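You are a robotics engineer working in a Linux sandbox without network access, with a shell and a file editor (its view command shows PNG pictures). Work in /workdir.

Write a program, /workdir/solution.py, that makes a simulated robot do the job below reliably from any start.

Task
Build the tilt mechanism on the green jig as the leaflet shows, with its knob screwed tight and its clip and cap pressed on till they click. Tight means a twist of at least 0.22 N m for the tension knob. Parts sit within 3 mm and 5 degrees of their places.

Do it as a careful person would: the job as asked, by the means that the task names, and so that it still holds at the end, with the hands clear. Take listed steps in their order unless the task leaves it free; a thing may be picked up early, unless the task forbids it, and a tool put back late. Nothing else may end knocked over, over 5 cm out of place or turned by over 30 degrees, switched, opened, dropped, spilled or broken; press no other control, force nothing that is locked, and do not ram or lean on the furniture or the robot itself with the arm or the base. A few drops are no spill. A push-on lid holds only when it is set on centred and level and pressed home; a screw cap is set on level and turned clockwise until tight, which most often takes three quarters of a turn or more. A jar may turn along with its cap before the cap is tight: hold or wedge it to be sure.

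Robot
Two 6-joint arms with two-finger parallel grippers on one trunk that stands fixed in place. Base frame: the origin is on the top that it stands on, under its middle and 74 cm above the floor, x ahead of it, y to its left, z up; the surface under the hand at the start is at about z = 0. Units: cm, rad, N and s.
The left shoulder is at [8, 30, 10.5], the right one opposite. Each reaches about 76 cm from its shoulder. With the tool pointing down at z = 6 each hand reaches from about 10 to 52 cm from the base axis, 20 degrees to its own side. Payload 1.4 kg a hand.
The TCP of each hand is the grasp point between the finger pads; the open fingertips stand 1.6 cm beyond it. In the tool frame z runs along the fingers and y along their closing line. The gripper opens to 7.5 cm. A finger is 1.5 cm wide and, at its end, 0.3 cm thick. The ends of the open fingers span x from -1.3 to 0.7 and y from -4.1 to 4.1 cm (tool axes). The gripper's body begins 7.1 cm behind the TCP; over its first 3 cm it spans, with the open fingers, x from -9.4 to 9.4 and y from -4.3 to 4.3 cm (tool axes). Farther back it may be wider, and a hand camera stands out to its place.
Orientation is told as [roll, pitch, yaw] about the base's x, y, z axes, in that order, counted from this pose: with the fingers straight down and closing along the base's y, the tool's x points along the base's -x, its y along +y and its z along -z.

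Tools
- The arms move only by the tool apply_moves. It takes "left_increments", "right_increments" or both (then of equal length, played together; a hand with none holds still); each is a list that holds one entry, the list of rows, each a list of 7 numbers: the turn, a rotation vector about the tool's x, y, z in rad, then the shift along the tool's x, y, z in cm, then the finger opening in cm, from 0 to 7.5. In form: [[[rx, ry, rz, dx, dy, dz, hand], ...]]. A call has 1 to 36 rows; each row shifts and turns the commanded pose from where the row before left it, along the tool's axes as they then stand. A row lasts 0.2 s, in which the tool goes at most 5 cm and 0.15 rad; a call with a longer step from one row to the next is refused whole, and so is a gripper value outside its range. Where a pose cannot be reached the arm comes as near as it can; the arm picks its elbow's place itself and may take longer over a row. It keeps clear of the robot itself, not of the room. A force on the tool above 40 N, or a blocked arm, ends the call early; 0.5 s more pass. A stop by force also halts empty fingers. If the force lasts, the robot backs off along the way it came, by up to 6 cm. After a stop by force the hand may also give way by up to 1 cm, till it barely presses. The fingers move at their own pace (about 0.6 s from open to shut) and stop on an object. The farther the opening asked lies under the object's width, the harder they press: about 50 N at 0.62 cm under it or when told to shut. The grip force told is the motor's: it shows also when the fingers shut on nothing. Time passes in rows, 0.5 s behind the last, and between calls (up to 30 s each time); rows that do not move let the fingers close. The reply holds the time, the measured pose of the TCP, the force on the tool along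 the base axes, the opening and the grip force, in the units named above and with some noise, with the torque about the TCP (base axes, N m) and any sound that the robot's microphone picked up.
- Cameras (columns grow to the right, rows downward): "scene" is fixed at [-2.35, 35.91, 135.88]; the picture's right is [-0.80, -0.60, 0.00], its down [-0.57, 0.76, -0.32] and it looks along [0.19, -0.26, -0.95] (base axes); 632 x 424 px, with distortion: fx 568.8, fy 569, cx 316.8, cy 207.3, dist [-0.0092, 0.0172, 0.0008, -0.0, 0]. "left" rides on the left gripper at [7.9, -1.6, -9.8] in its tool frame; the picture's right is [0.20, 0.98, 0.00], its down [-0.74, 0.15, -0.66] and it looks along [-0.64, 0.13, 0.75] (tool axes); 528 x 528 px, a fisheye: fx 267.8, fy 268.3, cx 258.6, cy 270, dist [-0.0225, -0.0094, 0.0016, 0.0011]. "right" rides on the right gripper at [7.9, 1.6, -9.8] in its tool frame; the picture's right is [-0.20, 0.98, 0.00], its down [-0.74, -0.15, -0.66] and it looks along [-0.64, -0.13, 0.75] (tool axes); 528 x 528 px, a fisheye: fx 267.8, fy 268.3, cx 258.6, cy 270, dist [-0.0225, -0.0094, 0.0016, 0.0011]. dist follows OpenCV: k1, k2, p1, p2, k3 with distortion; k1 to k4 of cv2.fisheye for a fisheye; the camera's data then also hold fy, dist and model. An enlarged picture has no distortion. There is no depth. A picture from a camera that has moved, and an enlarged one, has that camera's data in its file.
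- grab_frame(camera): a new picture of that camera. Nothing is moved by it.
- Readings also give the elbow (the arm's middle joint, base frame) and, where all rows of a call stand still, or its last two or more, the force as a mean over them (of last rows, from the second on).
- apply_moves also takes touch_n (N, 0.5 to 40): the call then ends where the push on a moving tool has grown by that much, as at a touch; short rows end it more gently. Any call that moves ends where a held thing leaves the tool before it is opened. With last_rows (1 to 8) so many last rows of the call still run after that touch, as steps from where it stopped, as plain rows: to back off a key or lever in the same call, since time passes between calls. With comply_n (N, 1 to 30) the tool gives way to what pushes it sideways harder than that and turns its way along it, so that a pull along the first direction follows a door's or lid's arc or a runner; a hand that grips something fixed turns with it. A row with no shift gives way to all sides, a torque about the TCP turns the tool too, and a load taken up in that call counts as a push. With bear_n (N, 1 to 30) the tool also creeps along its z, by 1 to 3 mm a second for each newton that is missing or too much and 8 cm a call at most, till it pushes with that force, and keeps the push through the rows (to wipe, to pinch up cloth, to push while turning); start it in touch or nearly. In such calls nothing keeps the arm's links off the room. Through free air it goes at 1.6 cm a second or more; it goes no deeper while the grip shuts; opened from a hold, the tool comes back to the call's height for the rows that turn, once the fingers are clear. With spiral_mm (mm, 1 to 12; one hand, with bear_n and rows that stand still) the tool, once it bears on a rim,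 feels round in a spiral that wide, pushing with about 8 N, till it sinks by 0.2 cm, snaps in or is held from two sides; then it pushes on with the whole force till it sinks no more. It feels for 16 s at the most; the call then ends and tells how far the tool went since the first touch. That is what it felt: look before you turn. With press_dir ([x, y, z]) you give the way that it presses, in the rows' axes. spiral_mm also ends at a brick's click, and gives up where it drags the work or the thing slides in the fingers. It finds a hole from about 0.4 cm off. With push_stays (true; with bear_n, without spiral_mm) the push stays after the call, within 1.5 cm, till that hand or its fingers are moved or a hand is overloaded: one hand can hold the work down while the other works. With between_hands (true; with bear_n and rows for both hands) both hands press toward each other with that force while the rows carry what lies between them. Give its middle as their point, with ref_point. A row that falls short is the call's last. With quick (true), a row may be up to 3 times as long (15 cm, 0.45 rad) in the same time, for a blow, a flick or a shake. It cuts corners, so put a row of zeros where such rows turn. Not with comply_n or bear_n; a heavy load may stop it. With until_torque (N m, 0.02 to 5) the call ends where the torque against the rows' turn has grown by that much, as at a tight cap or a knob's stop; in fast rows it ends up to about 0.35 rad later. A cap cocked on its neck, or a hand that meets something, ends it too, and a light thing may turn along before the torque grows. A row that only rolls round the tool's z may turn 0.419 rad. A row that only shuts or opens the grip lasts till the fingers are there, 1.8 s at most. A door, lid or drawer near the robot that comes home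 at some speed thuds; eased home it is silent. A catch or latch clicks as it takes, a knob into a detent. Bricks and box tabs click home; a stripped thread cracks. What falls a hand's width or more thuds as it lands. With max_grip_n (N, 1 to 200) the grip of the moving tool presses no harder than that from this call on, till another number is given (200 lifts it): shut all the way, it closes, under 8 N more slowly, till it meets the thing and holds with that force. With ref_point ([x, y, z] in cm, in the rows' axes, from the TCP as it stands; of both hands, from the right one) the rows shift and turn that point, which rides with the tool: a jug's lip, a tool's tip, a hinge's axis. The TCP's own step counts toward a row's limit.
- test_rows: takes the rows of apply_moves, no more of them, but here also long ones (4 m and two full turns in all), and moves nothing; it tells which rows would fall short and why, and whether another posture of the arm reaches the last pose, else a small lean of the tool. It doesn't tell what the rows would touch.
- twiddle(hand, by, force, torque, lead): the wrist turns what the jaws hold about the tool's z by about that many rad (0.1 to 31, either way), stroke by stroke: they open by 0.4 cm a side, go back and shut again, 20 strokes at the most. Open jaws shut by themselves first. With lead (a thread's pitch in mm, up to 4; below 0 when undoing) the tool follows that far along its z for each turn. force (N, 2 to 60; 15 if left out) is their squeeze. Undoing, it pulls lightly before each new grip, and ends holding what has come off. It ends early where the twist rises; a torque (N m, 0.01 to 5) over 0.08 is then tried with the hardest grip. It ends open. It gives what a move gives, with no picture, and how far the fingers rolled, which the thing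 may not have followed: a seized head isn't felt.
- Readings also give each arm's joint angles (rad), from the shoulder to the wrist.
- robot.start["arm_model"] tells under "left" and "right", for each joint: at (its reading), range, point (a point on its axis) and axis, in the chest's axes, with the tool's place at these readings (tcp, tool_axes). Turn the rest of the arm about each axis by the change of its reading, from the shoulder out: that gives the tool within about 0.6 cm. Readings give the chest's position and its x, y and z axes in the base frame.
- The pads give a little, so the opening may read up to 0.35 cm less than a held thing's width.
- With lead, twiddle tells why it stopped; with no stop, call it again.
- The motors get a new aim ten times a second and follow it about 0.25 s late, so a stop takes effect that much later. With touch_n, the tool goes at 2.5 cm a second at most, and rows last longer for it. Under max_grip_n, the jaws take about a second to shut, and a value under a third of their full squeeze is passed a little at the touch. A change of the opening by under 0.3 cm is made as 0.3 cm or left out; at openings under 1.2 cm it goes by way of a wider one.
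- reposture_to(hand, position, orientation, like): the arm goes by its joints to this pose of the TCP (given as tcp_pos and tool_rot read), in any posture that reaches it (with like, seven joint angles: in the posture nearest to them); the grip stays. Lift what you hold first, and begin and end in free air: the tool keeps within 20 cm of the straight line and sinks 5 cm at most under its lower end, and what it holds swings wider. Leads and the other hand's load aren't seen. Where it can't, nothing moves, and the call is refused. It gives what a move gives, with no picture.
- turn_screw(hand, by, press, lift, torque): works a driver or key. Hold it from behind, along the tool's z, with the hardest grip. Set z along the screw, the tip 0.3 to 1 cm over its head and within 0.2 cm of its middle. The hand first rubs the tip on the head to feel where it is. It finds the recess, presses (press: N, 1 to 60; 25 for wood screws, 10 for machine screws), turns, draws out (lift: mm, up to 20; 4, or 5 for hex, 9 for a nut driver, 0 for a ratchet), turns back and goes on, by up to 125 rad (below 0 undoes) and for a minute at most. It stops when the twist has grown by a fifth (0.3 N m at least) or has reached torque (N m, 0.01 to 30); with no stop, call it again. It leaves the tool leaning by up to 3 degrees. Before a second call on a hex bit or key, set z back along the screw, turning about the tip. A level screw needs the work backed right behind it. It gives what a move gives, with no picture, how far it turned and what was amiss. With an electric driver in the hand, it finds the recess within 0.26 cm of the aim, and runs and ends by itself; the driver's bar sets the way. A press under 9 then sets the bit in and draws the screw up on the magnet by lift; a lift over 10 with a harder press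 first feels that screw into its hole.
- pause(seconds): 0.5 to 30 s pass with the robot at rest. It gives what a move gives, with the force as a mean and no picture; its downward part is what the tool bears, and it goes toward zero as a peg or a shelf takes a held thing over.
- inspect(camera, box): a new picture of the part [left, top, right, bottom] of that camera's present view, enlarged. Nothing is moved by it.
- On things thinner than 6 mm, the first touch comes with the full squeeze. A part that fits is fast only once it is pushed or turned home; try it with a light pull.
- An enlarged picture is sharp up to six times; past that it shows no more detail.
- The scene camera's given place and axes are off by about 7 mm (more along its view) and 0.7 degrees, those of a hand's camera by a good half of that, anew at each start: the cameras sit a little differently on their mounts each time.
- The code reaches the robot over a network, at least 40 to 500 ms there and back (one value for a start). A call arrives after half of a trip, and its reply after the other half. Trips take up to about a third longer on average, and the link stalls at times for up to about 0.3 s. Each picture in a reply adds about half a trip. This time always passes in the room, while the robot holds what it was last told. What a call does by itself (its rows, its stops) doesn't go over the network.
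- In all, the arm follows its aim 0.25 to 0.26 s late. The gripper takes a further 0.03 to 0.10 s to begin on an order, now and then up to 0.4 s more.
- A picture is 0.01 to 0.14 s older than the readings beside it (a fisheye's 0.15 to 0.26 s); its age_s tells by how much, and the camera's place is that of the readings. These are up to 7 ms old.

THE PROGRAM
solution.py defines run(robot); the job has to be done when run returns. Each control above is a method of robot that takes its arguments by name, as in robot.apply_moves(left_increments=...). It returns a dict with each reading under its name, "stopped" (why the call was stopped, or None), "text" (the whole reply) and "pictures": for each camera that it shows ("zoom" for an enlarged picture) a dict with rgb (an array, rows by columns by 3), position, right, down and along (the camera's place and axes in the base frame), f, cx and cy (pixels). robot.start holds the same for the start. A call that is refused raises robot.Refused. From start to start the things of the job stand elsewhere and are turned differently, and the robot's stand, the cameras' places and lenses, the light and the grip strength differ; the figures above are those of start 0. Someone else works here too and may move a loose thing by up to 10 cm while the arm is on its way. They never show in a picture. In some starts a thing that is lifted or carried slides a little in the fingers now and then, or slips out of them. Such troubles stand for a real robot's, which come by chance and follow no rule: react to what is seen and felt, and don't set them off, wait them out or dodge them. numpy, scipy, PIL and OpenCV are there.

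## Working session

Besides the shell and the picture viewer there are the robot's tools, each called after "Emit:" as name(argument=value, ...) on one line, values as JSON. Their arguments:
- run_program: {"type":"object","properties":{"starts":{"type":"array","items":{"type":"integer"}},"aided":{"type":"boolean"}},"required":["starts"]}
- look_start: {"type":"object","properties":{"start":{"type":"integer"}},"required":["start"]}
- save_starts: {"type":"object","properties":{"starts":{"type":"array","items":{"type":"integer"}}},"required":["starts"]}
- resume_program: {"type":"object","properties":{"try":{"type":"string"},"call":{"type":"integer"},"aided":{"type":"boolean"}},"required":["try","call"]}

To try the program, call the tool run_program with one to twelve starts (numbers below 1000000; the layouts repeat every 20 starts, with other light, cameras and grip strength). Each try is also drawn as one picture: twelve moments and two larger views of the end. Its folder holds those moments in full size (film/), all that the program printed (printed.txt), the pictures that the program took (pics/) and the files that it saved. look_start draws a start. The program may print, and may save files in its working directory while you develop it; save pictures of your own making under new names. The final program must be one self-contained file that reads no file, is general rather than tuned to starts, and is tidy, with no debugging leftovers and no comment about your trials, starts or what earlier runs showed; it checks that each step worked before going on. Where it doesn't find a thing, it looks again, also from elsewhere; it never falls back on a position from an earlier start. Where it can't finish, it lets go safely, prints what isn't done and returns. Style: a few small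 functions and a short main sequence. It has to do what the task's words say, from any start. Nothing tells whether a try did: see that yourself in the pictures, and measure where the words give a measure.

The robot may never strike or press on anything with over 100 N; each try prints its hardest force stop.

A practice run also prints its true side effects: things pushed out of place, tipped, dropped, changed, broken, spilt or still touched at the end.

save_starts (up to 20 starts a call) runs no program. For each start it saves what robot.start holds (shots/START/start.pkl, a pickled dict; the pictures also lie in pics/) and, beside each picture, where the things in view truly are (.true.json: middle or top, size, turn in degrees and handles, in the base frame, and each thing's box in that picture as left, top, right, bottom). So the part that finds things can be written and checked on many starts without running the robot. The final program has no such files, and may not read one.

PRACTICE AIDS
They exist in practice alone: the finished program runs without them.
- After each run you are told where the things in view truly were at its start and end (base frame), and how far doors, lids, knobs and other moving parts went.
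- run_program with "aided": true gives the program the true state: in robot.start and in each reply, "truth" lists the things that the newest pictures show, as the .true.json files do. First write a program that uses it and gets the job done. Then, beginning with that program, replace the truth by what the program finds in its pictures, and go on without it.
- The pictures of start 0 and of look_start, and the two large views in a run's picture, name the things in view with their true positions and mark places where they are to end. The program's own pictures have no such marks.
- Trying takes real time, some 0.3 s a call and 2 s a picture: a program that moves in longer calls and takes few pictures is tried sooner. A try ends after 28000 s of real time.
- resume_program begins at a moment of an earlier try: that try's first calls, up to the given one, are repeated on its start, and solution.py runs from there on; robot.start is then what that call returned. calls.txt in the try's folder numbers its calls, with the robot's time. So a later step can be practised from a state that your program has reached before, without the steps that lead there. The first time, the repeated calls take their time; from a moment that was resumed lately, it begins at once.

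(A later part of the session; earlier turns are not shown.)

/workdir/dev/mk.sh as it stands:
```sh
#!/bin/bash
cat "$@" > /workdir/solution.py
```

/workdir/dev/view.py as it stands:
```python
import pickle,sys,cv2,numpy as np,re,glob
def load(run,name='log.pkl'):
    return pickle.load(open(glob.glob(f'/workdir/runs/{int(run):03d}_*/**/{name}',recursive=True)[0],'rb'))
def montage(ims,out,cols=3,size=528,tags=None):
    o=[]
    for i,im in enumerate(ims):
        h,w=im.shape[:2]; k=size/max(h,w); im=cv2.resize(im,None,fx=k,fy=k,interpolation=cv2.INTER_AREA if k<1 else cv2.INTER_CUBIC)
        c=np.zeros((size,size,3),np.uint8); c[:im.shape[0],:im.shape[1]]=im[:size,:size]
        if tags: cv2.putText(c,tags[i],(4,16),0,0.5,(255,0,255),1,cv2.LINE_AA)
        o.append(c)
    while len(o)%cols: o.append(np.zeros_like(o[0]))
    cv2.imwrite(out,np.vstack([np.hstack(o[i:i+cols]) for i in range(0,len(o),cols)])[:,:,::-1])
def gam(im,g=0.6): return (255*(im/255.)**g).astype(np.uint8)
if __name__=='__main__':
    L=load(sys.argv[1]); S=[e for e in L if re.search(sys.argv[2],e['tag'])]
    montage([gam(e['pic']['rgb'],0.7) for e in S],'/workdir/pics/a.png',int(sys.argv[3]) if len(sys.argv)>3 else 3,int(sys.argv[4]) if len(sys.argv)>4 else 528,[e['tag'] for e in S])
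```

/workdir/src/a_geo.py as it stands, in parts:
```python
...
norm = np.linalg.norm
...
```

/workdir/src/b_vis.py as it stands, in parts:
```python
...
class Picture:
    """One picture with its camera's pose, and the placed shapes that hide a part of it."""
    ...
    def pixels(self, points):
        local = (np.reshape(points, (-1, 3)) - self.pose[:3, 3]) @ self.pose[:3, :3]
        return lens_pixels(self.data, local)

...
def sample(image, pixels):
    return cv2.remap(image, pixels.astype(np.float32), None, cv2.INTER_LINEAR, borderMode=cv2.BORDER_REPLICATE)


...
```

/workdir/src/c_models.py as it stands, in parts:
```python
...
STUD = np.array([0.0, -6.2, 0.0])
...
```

```bash
cd /workdir; cat > dev/ov.py <<'EOF'
"""ov.py RUN[:START] cols size FROM-TO|N ... : montage of overlays by call number"""
import sys,glob,cv2,os
sys.path.insert(0,'/workdir/dev')
from view import montage
run,*st=sys.argv[1].split(':')
d=sorted(glob.glob(f'/workdir/runs/{int(run):03d}_start{st[0] if st else "*"}'))[0] if run!='w' else '/tmp/w'
fs=[]
for a in sys.argv[4:]:
    lo,hi=(a.split('-')+[a])[:2]
    fs+=[f for f in sorted(glob.glob(d+'/ov/*.jpg')) if int(lo)<=int(os.path.basename(f)[:4])<=int(hi)]
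montage([cv2.imread(f)[:,:,::-1] for f in fs],'/workdir/pics/a.png',int(sys.argv[2]),int(sys.argv[3]),[os.path.basename(f)[:4] for f in fs]); print(len(fs))
EOF
python3 dev/ov.py 11 3 500 103 148-160 195-213
```

```text
10
```

View /workdir/pics/a.png

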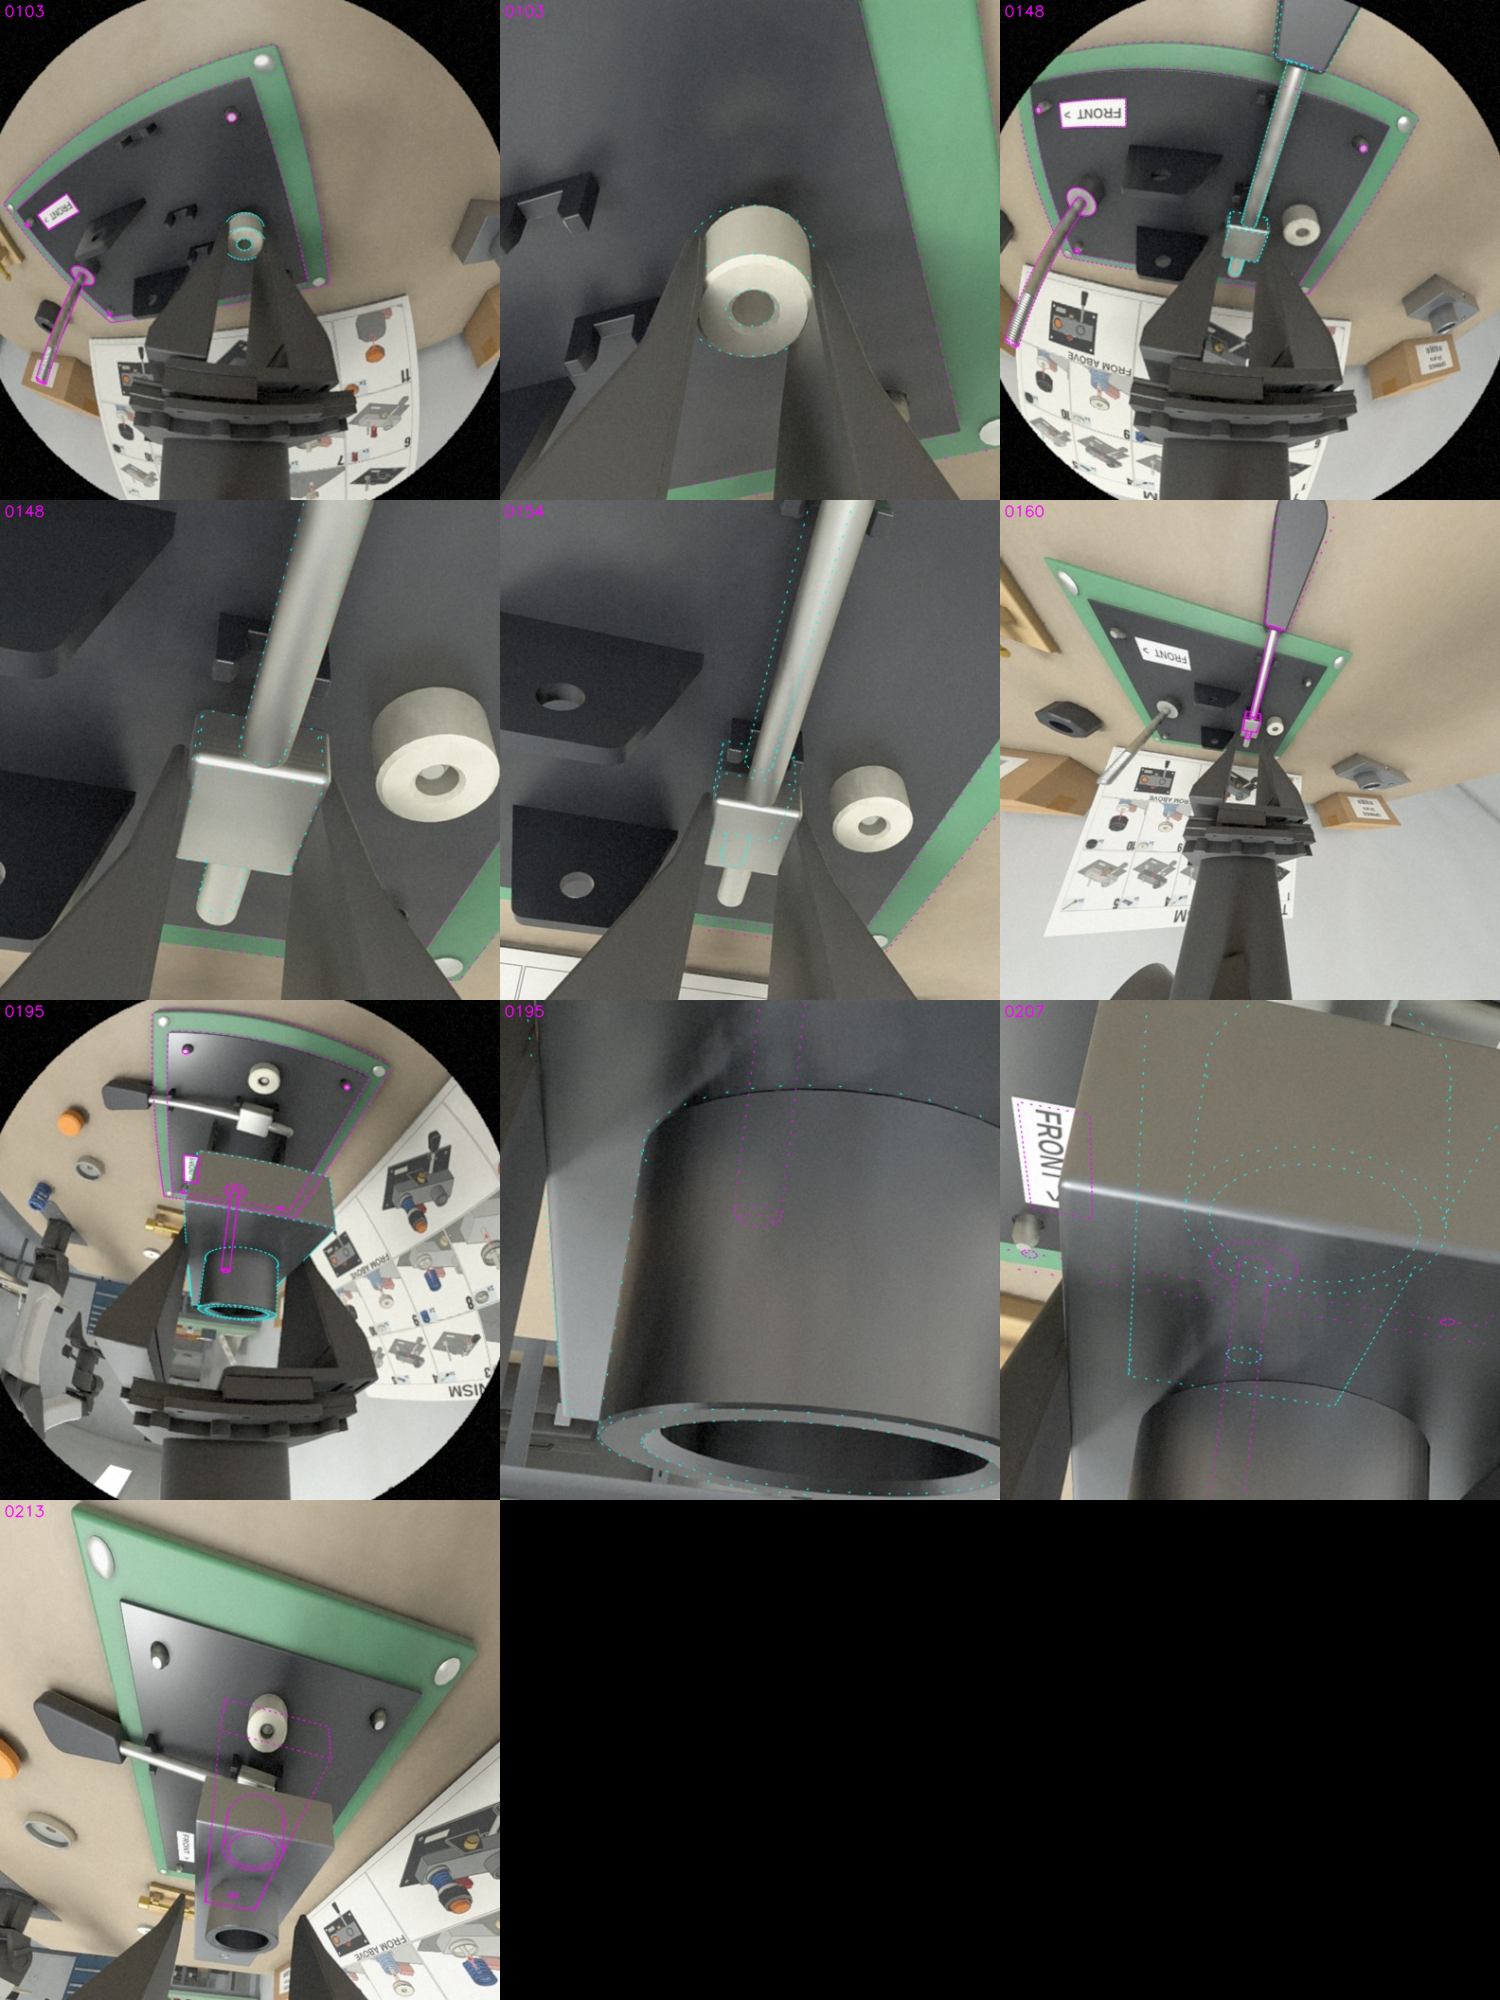

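```bash
cd /workdir/dev; cat >> lg.py <<'EOF'
def ortho(pic,origin,u,v,ur,vr,k,g=0.5):
    """picture of the plane origin + a*u + b*v, with grid ticks"""
    a=np.arange(ur[0],ur[1],1/k); b=np.arange(vr[1],vr[0],-1/k); A,B=np.meshgrid(a,b)
    P=np.array(origin,float)+A[...,None]*np.array(u,float)+B[...,None]*np.array(v,float)
    im=sample(pic.data['rgb'],pic.pixels(P).reshape(*A.shape,2)); im=(255*(im/255.)**g).astype(np.uint8)
    for t in np.arange(np.ceil(ur[0]*2)/2,ur[1],.5):
        x=int((t-ur[0])*k); im[::6,x]=(255,0,255) if t%1==0 else (0,255,255)
        if t%1==0: cv2.putText(im,f'{t:.0f}',(x+2,im.shape[0]-4),0,.45,(255,255,0),1)
    for t in np.arange(np.ceil(vr[0]*2)/2,vr[1],.5):
        y=min(int((vr[1]-t)*k),im.shape[0]-1); im[y,::6]=(255,0,255) if t%1==0 else (0,255,255)
        if t%1==0: cv2.putText(im,f'{t:.0f}',(2,y-2),0,.45,(255,255,0),1)
    return im
EOF
sed -i '/^if __name__/d' lg.py; echo "if __name__=='__main__': dump(int(sys.argv[1]),int(sys.argv[2]),int(sys.argv[3]),sys.argv[5] if len(sys.argv)>5 else None,sys.argv[4])" >> lg.py
cat > t7.py <<'EOF'
from lg import *
from view import load,montage
L={e['tag']:e for e in load(5)}
Cd=pickle.load(open('c5c.pkl','rb')); ims=[]
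for i in (0,2,4):
    p=Picture(L[f'v{i}mid']['pic'],Cd[i]); ims.append(ortho(p,(0,0,2.6),X,Y,(-2.6,2.6),(1.4,6.6),100,.45))
for i in (7,8,3):
    p=Picture(L[f'v{i}stud']['pic'],Cd[i]); d=STUD-Cd[i][:3,3]; u=np.cross(d,Z); u/=norm(u); ims.append(ortho(p,STUD,u,Z,(-2.2,2.2),(8.2,12.6),118,.8))
montage(ims,'/workdir/pics/a.png',3,520)
EOF
python3 t7.py
```

```text
(no output)
```

View /workdir/pics/a.png

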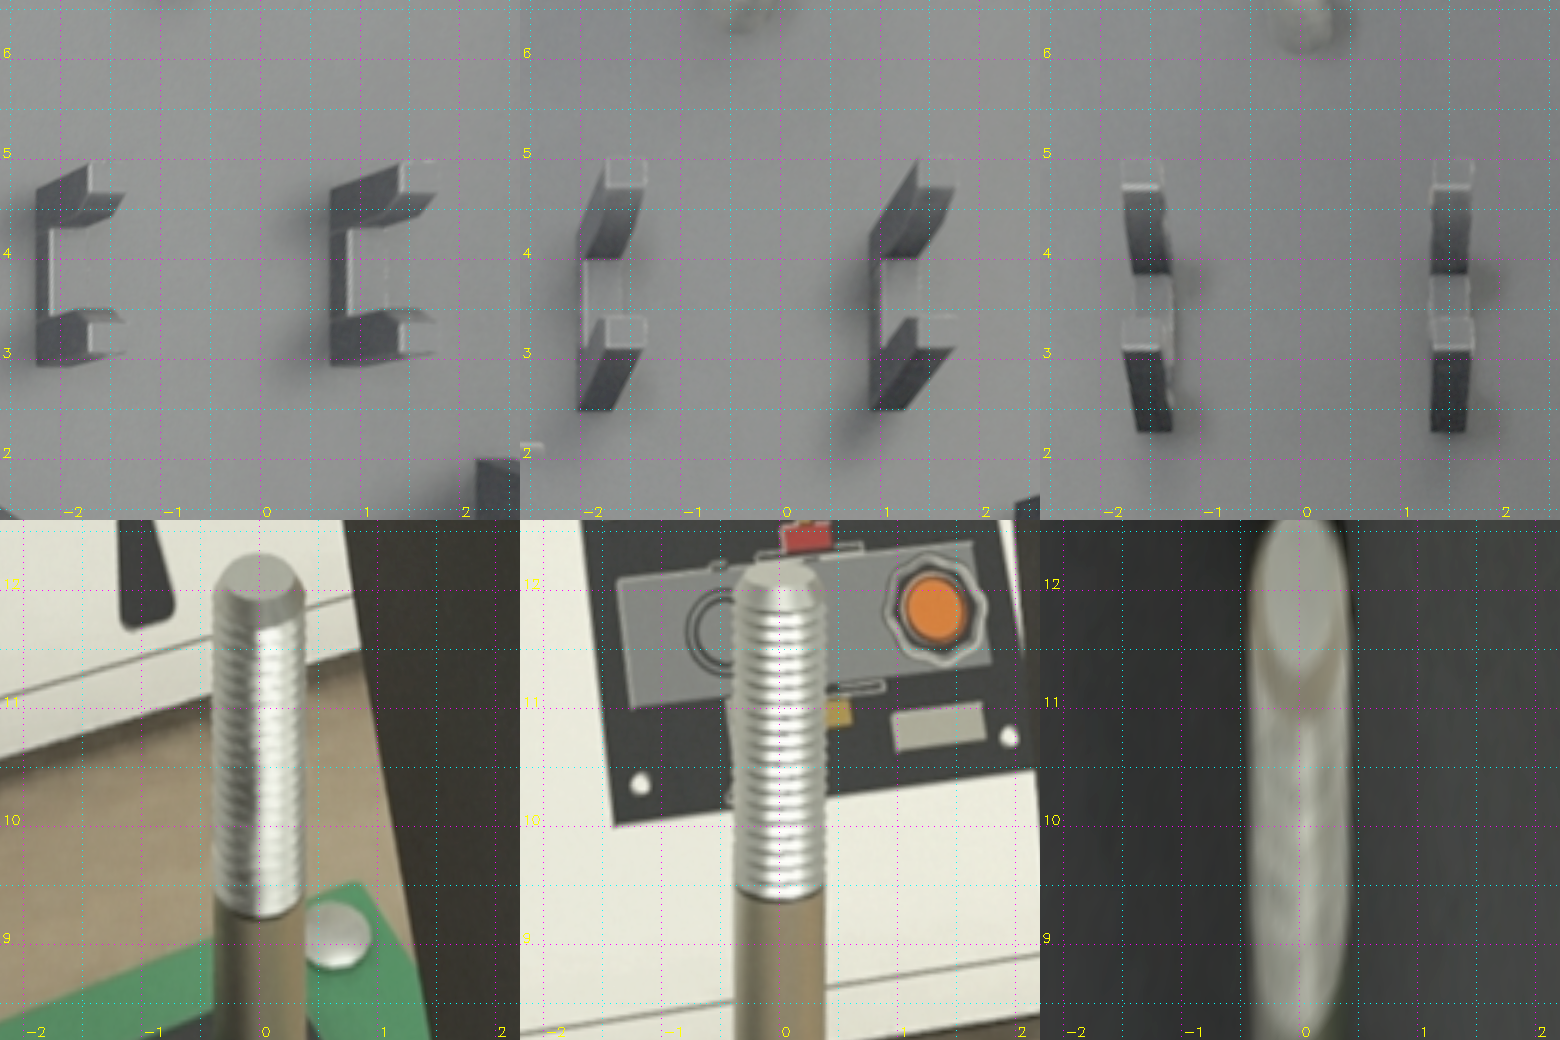

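```bash
cd /workdir; ls; ls src dev runs; wc -l src/*.py dev/*.py; cat src/mk.sh; cat src/a_geo.py src/b_vis.py
```

```text
dev
pics
runs
shots
solution.py
src
start0
tools_montage.py
dev:
base.py
c5.pkl
c5b.pkl
c5c.pkl
cal7.pkl
dbg.py
e1.py
e2.py
e3.py
e4.py
geo.py
kin.py
lg.py
m1.py
m10.py
m2.py
m3.py
m4.py
m5.py
m6.py
m7.py
m8.py
m9.py
meas.py
mk.sh
ov.py
pfit.py
t1.py
t2.py
t3.pkl
t3.py
t4.py
t5.py
t6.py
t7.py
tmpjig.py
view.py
vis.py

runs:
002_start1
003_start2
004_start0
005_start0
006_start0
007_start1
007_start8
008_start0
009_start0
010_start0
011_start0

src:
a_geo.py
b_vis.py
c_models.py
d_arm.py
f_plan.py
g_cell.py
mk.sh
y_dev.py
z1.py
z2.py
    84 src/a_geo.py
   307 src/b_vis.py
   139 src/c_models.py
   181 src/d_arm.py
   105 src/f_plan.py
   166 src/g_cell.py
    57 src/y_dev.py
    59 src/z1.py
    19 src/z2.py
   110 dev/base.py
    11 dev/dbg.py
    24 dev/e1.py
    25 dev/e2.py
    27 dev/e3.py
    33 dev/e4.py
    69 dev/geo.py
    50 dev/kin.py
    29 dev/lg.py
    10 dev/m1.py
    43 dev/m10.py
    31 dev/m2.py
    21 dev/m3.py
    14 dev/m4.py
    30 dev/m5.py
    11 dev/m6.py
    39 dev/m7.py
    28 dev/m8.py
    22 dev/m9.py
   107 dev/meas.py
    11 dev/ov.py
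    44 dev/pfit.py
    11 dev/t1.py
    20 dev/t2.py
    19 dev/t3.py
    16 dev/t4.py
    47 dev/t5.py
    14 dev/t6.py
     9 dev/t7.py
    14 dev/tmpjig.py
    16 dev/view.py
   270 dev/vis.py
  2342 total
#!/bin/bash
cd /workdir/src; cat [a-x]_*.py y_dev.py "$@" > /workdir/solution.py; python3 -m pyflakes /workdir/solution.py 2>/dev/null; python3 -c "import sys; sys.path.insert(0,'/workdir'); import solution"
"""Builds the chair tilt mechanism on the green jig, with both arms and model-based vision.

Lengths are in cm, angles in rad. A pose is a 4 x 4 matrix. Once the jig is found, all poses
are told in its frame: the origin on the table under its middle, x away from the robot, z up.
"""
import functools
import itertools

import cv2
import numpy as np
from scipy.optimize import least_squares
from scipy.spatial import ConvexHull
from scipy.spatial.transform import Rotation

inv = np.linalg.inv
norm = np.linalg.norm
X, Y, Z = np.eye(3)
DOWN = np.diag([-1.0, 1.0, -1.0])


class Trouble(Exception):
    """A step did not work out."""


# ---------------------------------------------------------------- poses

def rot(vector):
    return cv2.Rodrigues(np.asarray(vector, float))[0]


def rotvec(frames):
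    return Rotation.from_matrix(frames[..., :3, :3]).as_rotvec()


def pose(place=(0, 0, 0), axes=np.eye(3)):
    result = np.eye(4)
    result[:3, :3], result[:3, 3] = axes, place
    return result


def flat(place=(0, 0, 0), yaw=0.0):
    return pose(place, rot(Z * yaw))


def carry(frame, points):
    return np.asarray(points, float) @ frame[:3, :3].T + frame[:3, 3]


def shifted(frames, shift):
    result = np.array(frames)
    result[..., :3, 3] += shift
    return result


def nudged(frame, step):
    """The pose turned by step[:3] about its own origin and shifted by step[3:], in the outer axes."""
    return pose(frame[:3, 3] + step[3:], rot(step[:3]) @ frame[:3, :3])


def gap(start, goal):
    """The step that nudges start into goal."""
    turn = rotvec(goal[..., :3, :3] @ np.swapaxes(start[..., :3, :3], -1, -2))
    return np.concatenate([turn, goal[..., :3, 3] - start[..., :3, 3]], axis=-1)


def heading(frame):
    return np.arctan2(frame[1, 0] - frame[0, 1], frame[0, 0] + frame[1, 1])


def wrap(angle, period=2 * np.pi):
    return (angle + period / 2) % period - period / 2


def squared(columns):
    """The rotation nearest to these three axes."""
    left, _, right = np.linalg.svd(np.transpose(columns))
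    return left @ right


def hand_pose(place, yaw=0.0, lean=0.0):
    """A tool pose whose fingers point down, leaning ahead about their closing line."""
    return pose(place, rot(Z * yaw) @ rot(-Y * lean) @ DOWN)


# ---------------------------------------------------------------- shapes

class Shape:
    """Edges to be matched in pictures, and convex solids that hide them."""

    def __init__(self):
        self.marks = np.zeros((0, 9))
        self.tubes, self.walls, self.solids, self.skin = [], [], [], np.zeros((0, 3))

    def line(self, start, end, tint=(0, 0, 0), pitch=0.3):
        """A straight edge. tint is the colour step from its right to its left, seen from above."""
        self.marks = np.vstack([self.marks, line_marks(start, end, pitch, tint)])
        return self

    def loop(self, points, tint=(0, 0, 0), pitch=0.3):
        for start, end in zip(points, np.roll(points, -1, axis=0)):
            self.line(start, end, tint, pitch)
        return self

    def ring(self, middle, radius, axis=Z, tint=(0, 0, 0)):
        count = int(np.clip(radius * 32, 10, 48))
        spokes = circle(axis, count)
        marks = np.c_[middle + radius * spokes, np.cross(axis, spokes), np.tile(tint, (count, 1))]
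        self.marks = np.vstack([self.marks, marks])
        return self

    def tube(self, start, end, radius):
        """A cylinder's side, whose outline depends on where it is seen from."""
        self.tubes.append((start, end, radius))
        return self

    def slab(self, outline, low, high, tint):
        """A slab of which only the outline shows: the foot of each wall that faces the eye, else its top."""
        for start, end in zip(outline, np.roll(outline, -1, axis=0)):
            self.walls.append([line_marks((*start, z), (*end, z), 0.5, tint) for z in (low, high)])
        return self

    def solid(self, points):
        hull = ConvexHull(points)
        self.solids.append(np.unique(hull.equations.round(6), axis=0))
        sides = {tuple(sorted(pair)) for corners in hull.simplices for pair in itertools.combinations(corners, 2)}
        skin = np.vstack([hull.points] + [line_marks(*hull.points[list(side)], 1.0)[:, :3] for side in sorted(sides)])
        self.skin = np.vstack([self.skin, skin[np.unique(skin.round(), axis=0, return_index=True)[1]]])
        return self

    def block(self, xs, ys, zs):
        return self.solid(np.array(list(itertools.product(xs, ys, zs)), float))

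    def prism(self, outline, low, high, uprights=True):
        """An upright convex prism with all its edges."""
        bottom, top = (np.c_[outline, np.full(len(outline), z)] for z in (low, high))
        for start, end in zip(bottom, top) if uprights else ():
            self.line(start, end)
        return self.loop(bottom).loop(top).solid(np.vstack([bottom, top]))

    def round(self, profile, axis=Z, middle=(0, 0, 0)):
        """A convex body of revolution; profile lists (radius, height) from one end to the other."""
        stations = [(radius, middle + axis * height) for radius, height in profile]
        for radius, place in stations:
            self.ring(place, radius, axis)
        for (radius, start), (next_radius, end) in zip(stations, stations[1:]):
            if abs(radius - next_radius) < 0.01:
                self.tube(start, end, radius)
        return self.solid(np.vstack([place + radius * circle(axis, 16) for radius, place in stations]))

    def edges(self, eye):
        """The marks, with the outlines of the round bodies as they are seen from eye."""
        marks = [self.marks]
        for foot, top in self.walls:
            marks.append(foot if np.cross(foot[0, 3:6], Z) @ (eye - foot[0, :3]) > 0 else top)
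        for start, end, radius in self.tubes:
            axis = (end - start) / norm(end - start)
            toward = eye - start - axis * (axis @ (eye - start))
            share = min(radius / norm(toward), 0.99)
            toward /= norm(toward)
            for side in (-1, 1):
                out = radius * (share * toward + side * np.sqrt(1 - share ** 2) * np.cross(axis, toward))
                marks.append(line_marks(start + out, end + out, 0.2))
        return np.vstack(marks)

    def distance(self, points):
        """About how far these points lie outside the solids."""
        return np.min([(points @ faces[:, :3].T + faces[:, 3]).max(axis=-1) for faces in self.solids], axis=0)

    def hides(self, eye, points, margin):
        """Which points lie behind a solid that is grown by margin."""
        hidden = np.zeros(len(points), bool)
        for faces in self.solids:
            outside = points @ faces[:, :3].T + faces[:, 3] - margin
            rate = (eye - points) @ faces[:, :3].T
            rate[np.abs(rate) < 1e-9] = 1e-9
            cross = -outside / rate
            enter = np.where(rate < 0, cross, 0).max(axis=1, initial=0)
            leave = np.where(rate > 0, cross, 1).min(axis=1, initial=1)
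            hidden |= enter < leave
        return hidden


def circle(axis, count):
    first = np.cross(axis, Y if abs(axis[1]) < 0.9 else X)
    angles = (np.arange(count)[:, None] + 0.5) * 2 * np.pi / count
    return np.cos(angles) * first + np.sin(angles) * np.cross(axis, first)


def line_marks(start, end, pitch, tint=(0, 0, 0)):
    along = np.subtract(end, start, dtype=float)
    count = max(1, int(norm(along) / pitch))
    places = start + along * (np.arange(count)[:, None] + 0.5) / count
    return np.c_[places, np.tile(np.r_[along / norm(along), tint], (count, 1))]


def rectangle(x, y, half_x, half_y, z=None):
    corners = np.array([(1, -1), (1, 1), (-1, 1), (-1, -1)]) * (half_x, half_y) + (x, y)
    return corners if z is None else np.c_[corners, np.full(4, z)]


# ---------------------------------------------------------------- pictures

GAMMA = 1.6


class Picture:
    """One picture with its camera's pose, and the placed shapes that hide a part of it."""

    def __init__(self, data, camera, blockers=()):
        self.data, self.pose, self.blockers = data, camera, list(blockers)
        self.size = np.array(data["rgb"].shape[1::-1])
        self.light = cv2.GaussianBlur((data["rgb"].astype(np.float32) / 255) ** GAMMA, (0, 0), 0.8)
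        self.tone = np.log(255 * self.light ** (1 / GAMMA) + 16)

    def pixels(self, points):
        local = (np.reshape(points, (-1, 3)) - self.pose[:3, 3]) @ self.pose[:3, :3]
        return lens_pixels(self.data, local)

    def shows(self, pixels, border=3):
        inside = ((pixels > border) & (pixels < self.size - 1 - border)).all(axis=-1)
        if self.data.get("model") == "fisheye":
            inside &= norm(pixels - self.size / 2, axis=-1) < 0.535 * self.size[0] - border
        return inside

    def scale(self, point):
        """Pixels to the cm at this point."""
        ray = point - self.pose[:3, 3]
        depth = norm(ray) if self.data.get("model") == "fisheye" else ray @ self.pose[:3, 2]
        return self.data["f"] / max(depth, 1.0)

    def outline(self, shape, frame, blockers=()):
        """The shape's visible marks, their pixels and their normals in the picture."""
        eye = carry(inv(frame), self.pose[:3, 3])
        marks = shape.edges(eye)
        marks = marks[~shape.hides(eye, marks[:, :3], -0.045)]
        points = carry(frame, marks[:, :3])
        pixels = self.pixels(points)
        along = self.pixels(points + 0.02 * marks[:, 3:6] @ frame[:3, :3].T) - pixels
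        length = norm(along, axis=1)
        good = self.shows(pixels) & (length > 0.005 * self.scale(frame[:3, 3]))
        for other, place in self.blockers + list(blockers):
            back = inv(place)
            good &= ~other.hides(carry(back, self.pose[:3, 3]), carry(back, points), 0.03)
        normals = np.c_[along[:, 1], -along[:, 0]] / np.maximum(length, 1e-9)[:, None]
        return marks[good], pixels[good], normals[good]

    def find_edges(self, pixels, normals, tints, reach):
        """Offset and strength of the best edge within reach of each pixel, along its normal."""
        step = max(0.5, reach / 12)
        offsets = np.arange(-reach - 3 * step, reach + 3.01 * step, step)
        across = pixels[:, None] + offsets[None, :, None] * normals[:, None]
        along = np.c_[-normals[:, 1], normals[:, 0]][:, None]
        light = sum(sample(self.light, across + side * along) for side in (-2, 0, 2)) / 3
        tone = np.log(255 * light ** (1 / GAMMA) + 16)
        change, offsets = tone[:, 3:] - tone[:, :-3], (offsets[3:] + offsets[:-3]) / 2
        strength = np.where(tints.any(axis=1)[:, None], np.einsum("nsc,nc->ns", change, tints), norm(change, axis=2))
        slope = norm(light[:, 3:] - light[:, :-3], axis=2)
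        before, here, after = slope[:, :-2], slope[:, 1:-1], slope[:, 2:]
        peak = np.where((here > before) & (here >= after), np.maximum(strength[:, 1:-1], 0), 0)
        rows = np.arange(len(pixels))
        best = np.argmax(np.sqrt(peak) * np.exp(-(offsets[1:-1] / reach) ** 2), axis=1)
        before, here, after = before[rows, best], here[rows, best], after[rows, best]
        fine = np.clip(0.5 * (before - after) / np.minimum(before - 2 * here + after, -1e-6), -0.5, 0.5)
        return offsets[1:-1][best] + fine * step, peak[rows, best]


def camera_pose(data):
    return pose(data["position"], squared([data["right"], data["down"], data["along"]]))


def lens_pixels(lens, local):
    """Pixels of points that are given in the camera's axes."""
    k = lens.get("dist", np.zeros(5))
    if lens.get("model") == "fisheye":
        radius = norm(local[:, :2], axis=1) + 1e-9
        angle = np.arctan2(radius, local[:, 2])
        stretch = angle * np.polyval([k[3], k[2], k[1], k[0], 1], np.minimum(angle, 1.3) ** 2) / radius
        plane = local[:, :2] * stretch[:, None]
    else:
        plane = local[:, :2] / np.maximum(local[:, 2:], 0.01)
        square = np.minimum((plane ** 2).sum(axis=1, keepdims=True), 1.0)
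        plane = plane * (1 + k[0] * square + k[1] * square ** 2) + 2 * plane * (plane @ [[k[3]], [k[2]]]) \
            + square * [k[3], k[2]]
    return plane * [lens["f"], lens.get("fy", lens["f"])] + [lens["cx"], lens["cy"]]


def sample(image, pixels):
    return cv2.remap(image, pixels.astype(np.float32), None, cv2.INTER_LINEAR, borderMode=cv2.BORDER_REPLICATE)


# ---------------------------------------------------------------- fitting shapes to pictures

class Fit:
    """A fitted pose, the share of the visible marks that lie on edges, and the pose's covariance."""

    def __init__(self, frame, share=0.0, count=0, covariance=np.eye(6)):
        self.pose, self.share, self.count, self.covariance = frame, share, count, covariance


def refine(shape, pictures, frame, spread, reaches, blockers=(), anchor=None):
    """Moves the shape's edges onto the pictures' edges; spread is the pose's uncertainty about anchor."""
    anchor = frame if anchor is None else anchor
    spread = np.asarray(spread, float)
    prior = np.diag(spread ** -2.0) if spread.ndim == 1 else inv(spread)
    for reach in reaches:
        matches = []
        for picture in pictures:
            marks, pixels, normals = picture.outline(shape, frame, blockers)
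            if len(marks):
                window = max(2.0, reach * picture.scale(frame[:3, 3]))
                offsets, strength = picture.find_edges(pixels, normals, marks[:, 6:], window)
                weight = np.clip((strength - 0.015) / 0.06, 0, 1)
                matches.append((picture, marks[:, :3], pixels + offsets[:, None] * normals, normals, weight, window))
        if not matches:
            return Fit(frame)
        for _ in range(3):
            normal, pull, hits = prior.copy(), -prior @ gap(anchor, frame), []
            for picture, points, targets, normals, weight, window in matches:
                def misses(step):
                    return ((picture.pixels(carry(nudged(frame, step), points)) - targets) * normals).sum(axis=1)
                miss = misses(np.zeros(6))
                slopes = np.array([(misses(step) - miss) / 1e-4 for step in 1e-4 * np.eye(6)]).T
                slack = max(0.6, 0.3 * window)
                trust = weight / (1 + (miss / slack) ** 2) ** 2 / (3 * slack) ** 2
                normal += slopes.T @ (slopes * trust[:, None])
                pull -= slopes.T @ (miss * trust)
                hits.append(weight * (np.abs(miss) < max(1.0, 0.025 * picture.scale(frame[:3, 3]))))
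            frame = nudged(frame, np.linalg.solve(normal, pull))
    hits = np.concatenate(hits)
    return Fit(frame, hits.mean(), hits.sum(), inv(normal))


def slide(shape, picture, frames, reach, blockers=(), keep=3):
    """Slides each pose's outline over the picture by up to reach; the best matches, best first."""
    place = frames[0][:3, 3]
    shrink = min(1.0, max(12.0, 25.0 / reach) / picture.scale(place))
    tone = cv2.resize(picture.tone, None, fx=shrink, fy=shrink, interpolation=cv2.INTER_AREA)
    span = int(reach * picture.scale(place) * shrink) + 1
    maps = np.pad(edge_maps(tone), ((0, 0), (span + 1,) * 2, (span + 1,) * 2))
    found = []
    for frame in frames:
        marks, pixels, normals = picture.outline(shape, frame, blockers)
        if len(marks) < 10:
            continue
        votes = np.zeros((2 * span + 1,) * 2, np.float32)
        cells = np.round((pixels + 0.5) * shrink + 0.5).astype(int)
        for (column, row), way in zip(cells, way_index(normals)):
            votes += maps[way, row:row + 2 * span + 1, column:column + 2 * span + 1]
        row, column = np.unravel_index(np.argmax(votes), votes.shape)
        shift = np.array([column - span, row - span]) / shrink
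        found.append((votes.max() / len(marks), dragged(picture, frame, carry(frame, marks[:, :3].mean(axis=0)), shift)))
    return [frame for _, frame in sorted(found, key=lambda item: -item[0])[:keep]]


def dragged(picture, frame, point, shift):
    """The pose moved across the line of sight so that point shifts by these pixels."""
    ray = point - picture.pose[:3, 3]
    goal, move = picture.pixels(point)[0] + shift, np.zeros(3)
    for _ in range(3):
        here = picture.pixels(point + move)[0]
        slopes = (picture.pixels(point + move + 0.01 * np.eye(3)) - here).T / 0.01
        move += np.linalg.solve(np.vstack([slopes, ray]), np.r_[goal - here, 0])
    return shifted(frame, move)


def edge_maps(tone):
    """For each of eight directions, how clearly an edge runs across it, from 0 to 1."""
    across, down = (cv2.Sobel(tone, cv2.CV_32F, *order) / 8 for order in ((1, 0), (0, 1)))
    total = np.sqrt((across ** 2 + down ** 2).sum(axis=2)) + 1e-6
    maps = []
    for angle in np.arange(8) * np.pi / 8:
        part = norm(across * np.cos(angle) + down * np.sin(angle), axis=2)
        maps.append(part / (part + 0.05) * (part / total) ** 6)
    return np.array([cv2.GaussianBlur(one, (0, 0), 0.6) for one in maps], np.float32)


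def way_index(normals):
    return np.round(np.arctan2(normals[:, 1], normals[:, 0]) * 8 / np.pi).astype(int) % 8


def locate(shape, pictures, guess, spread, reach, turns=(0.0,), blockers=()):
    """Searches the first picture within reach of the guess, then fits the shape to all pictures."""
    ray = guess[:3, 3] - pictures[0].pose[:3, 3]
    depth = 0.6 * reach * ray / norm(ray)
    starts = [shifted(guess, way * depth) @ flat(yaw=turn) for way in (0, -1, 1) for turn in turns]
    starts = [guess] + slide(shape, pictures[0], starts, reach, blockers)
    reaches = [max(0.05, min(reach / 4, 1.0) * 0.65 ** step) for step in range(7)]
    return max((refine(shape, pictures, start, spread, reaches, blockers, guess) for start in starts),
               key=lambda fit: fit.count * fit.share)
```

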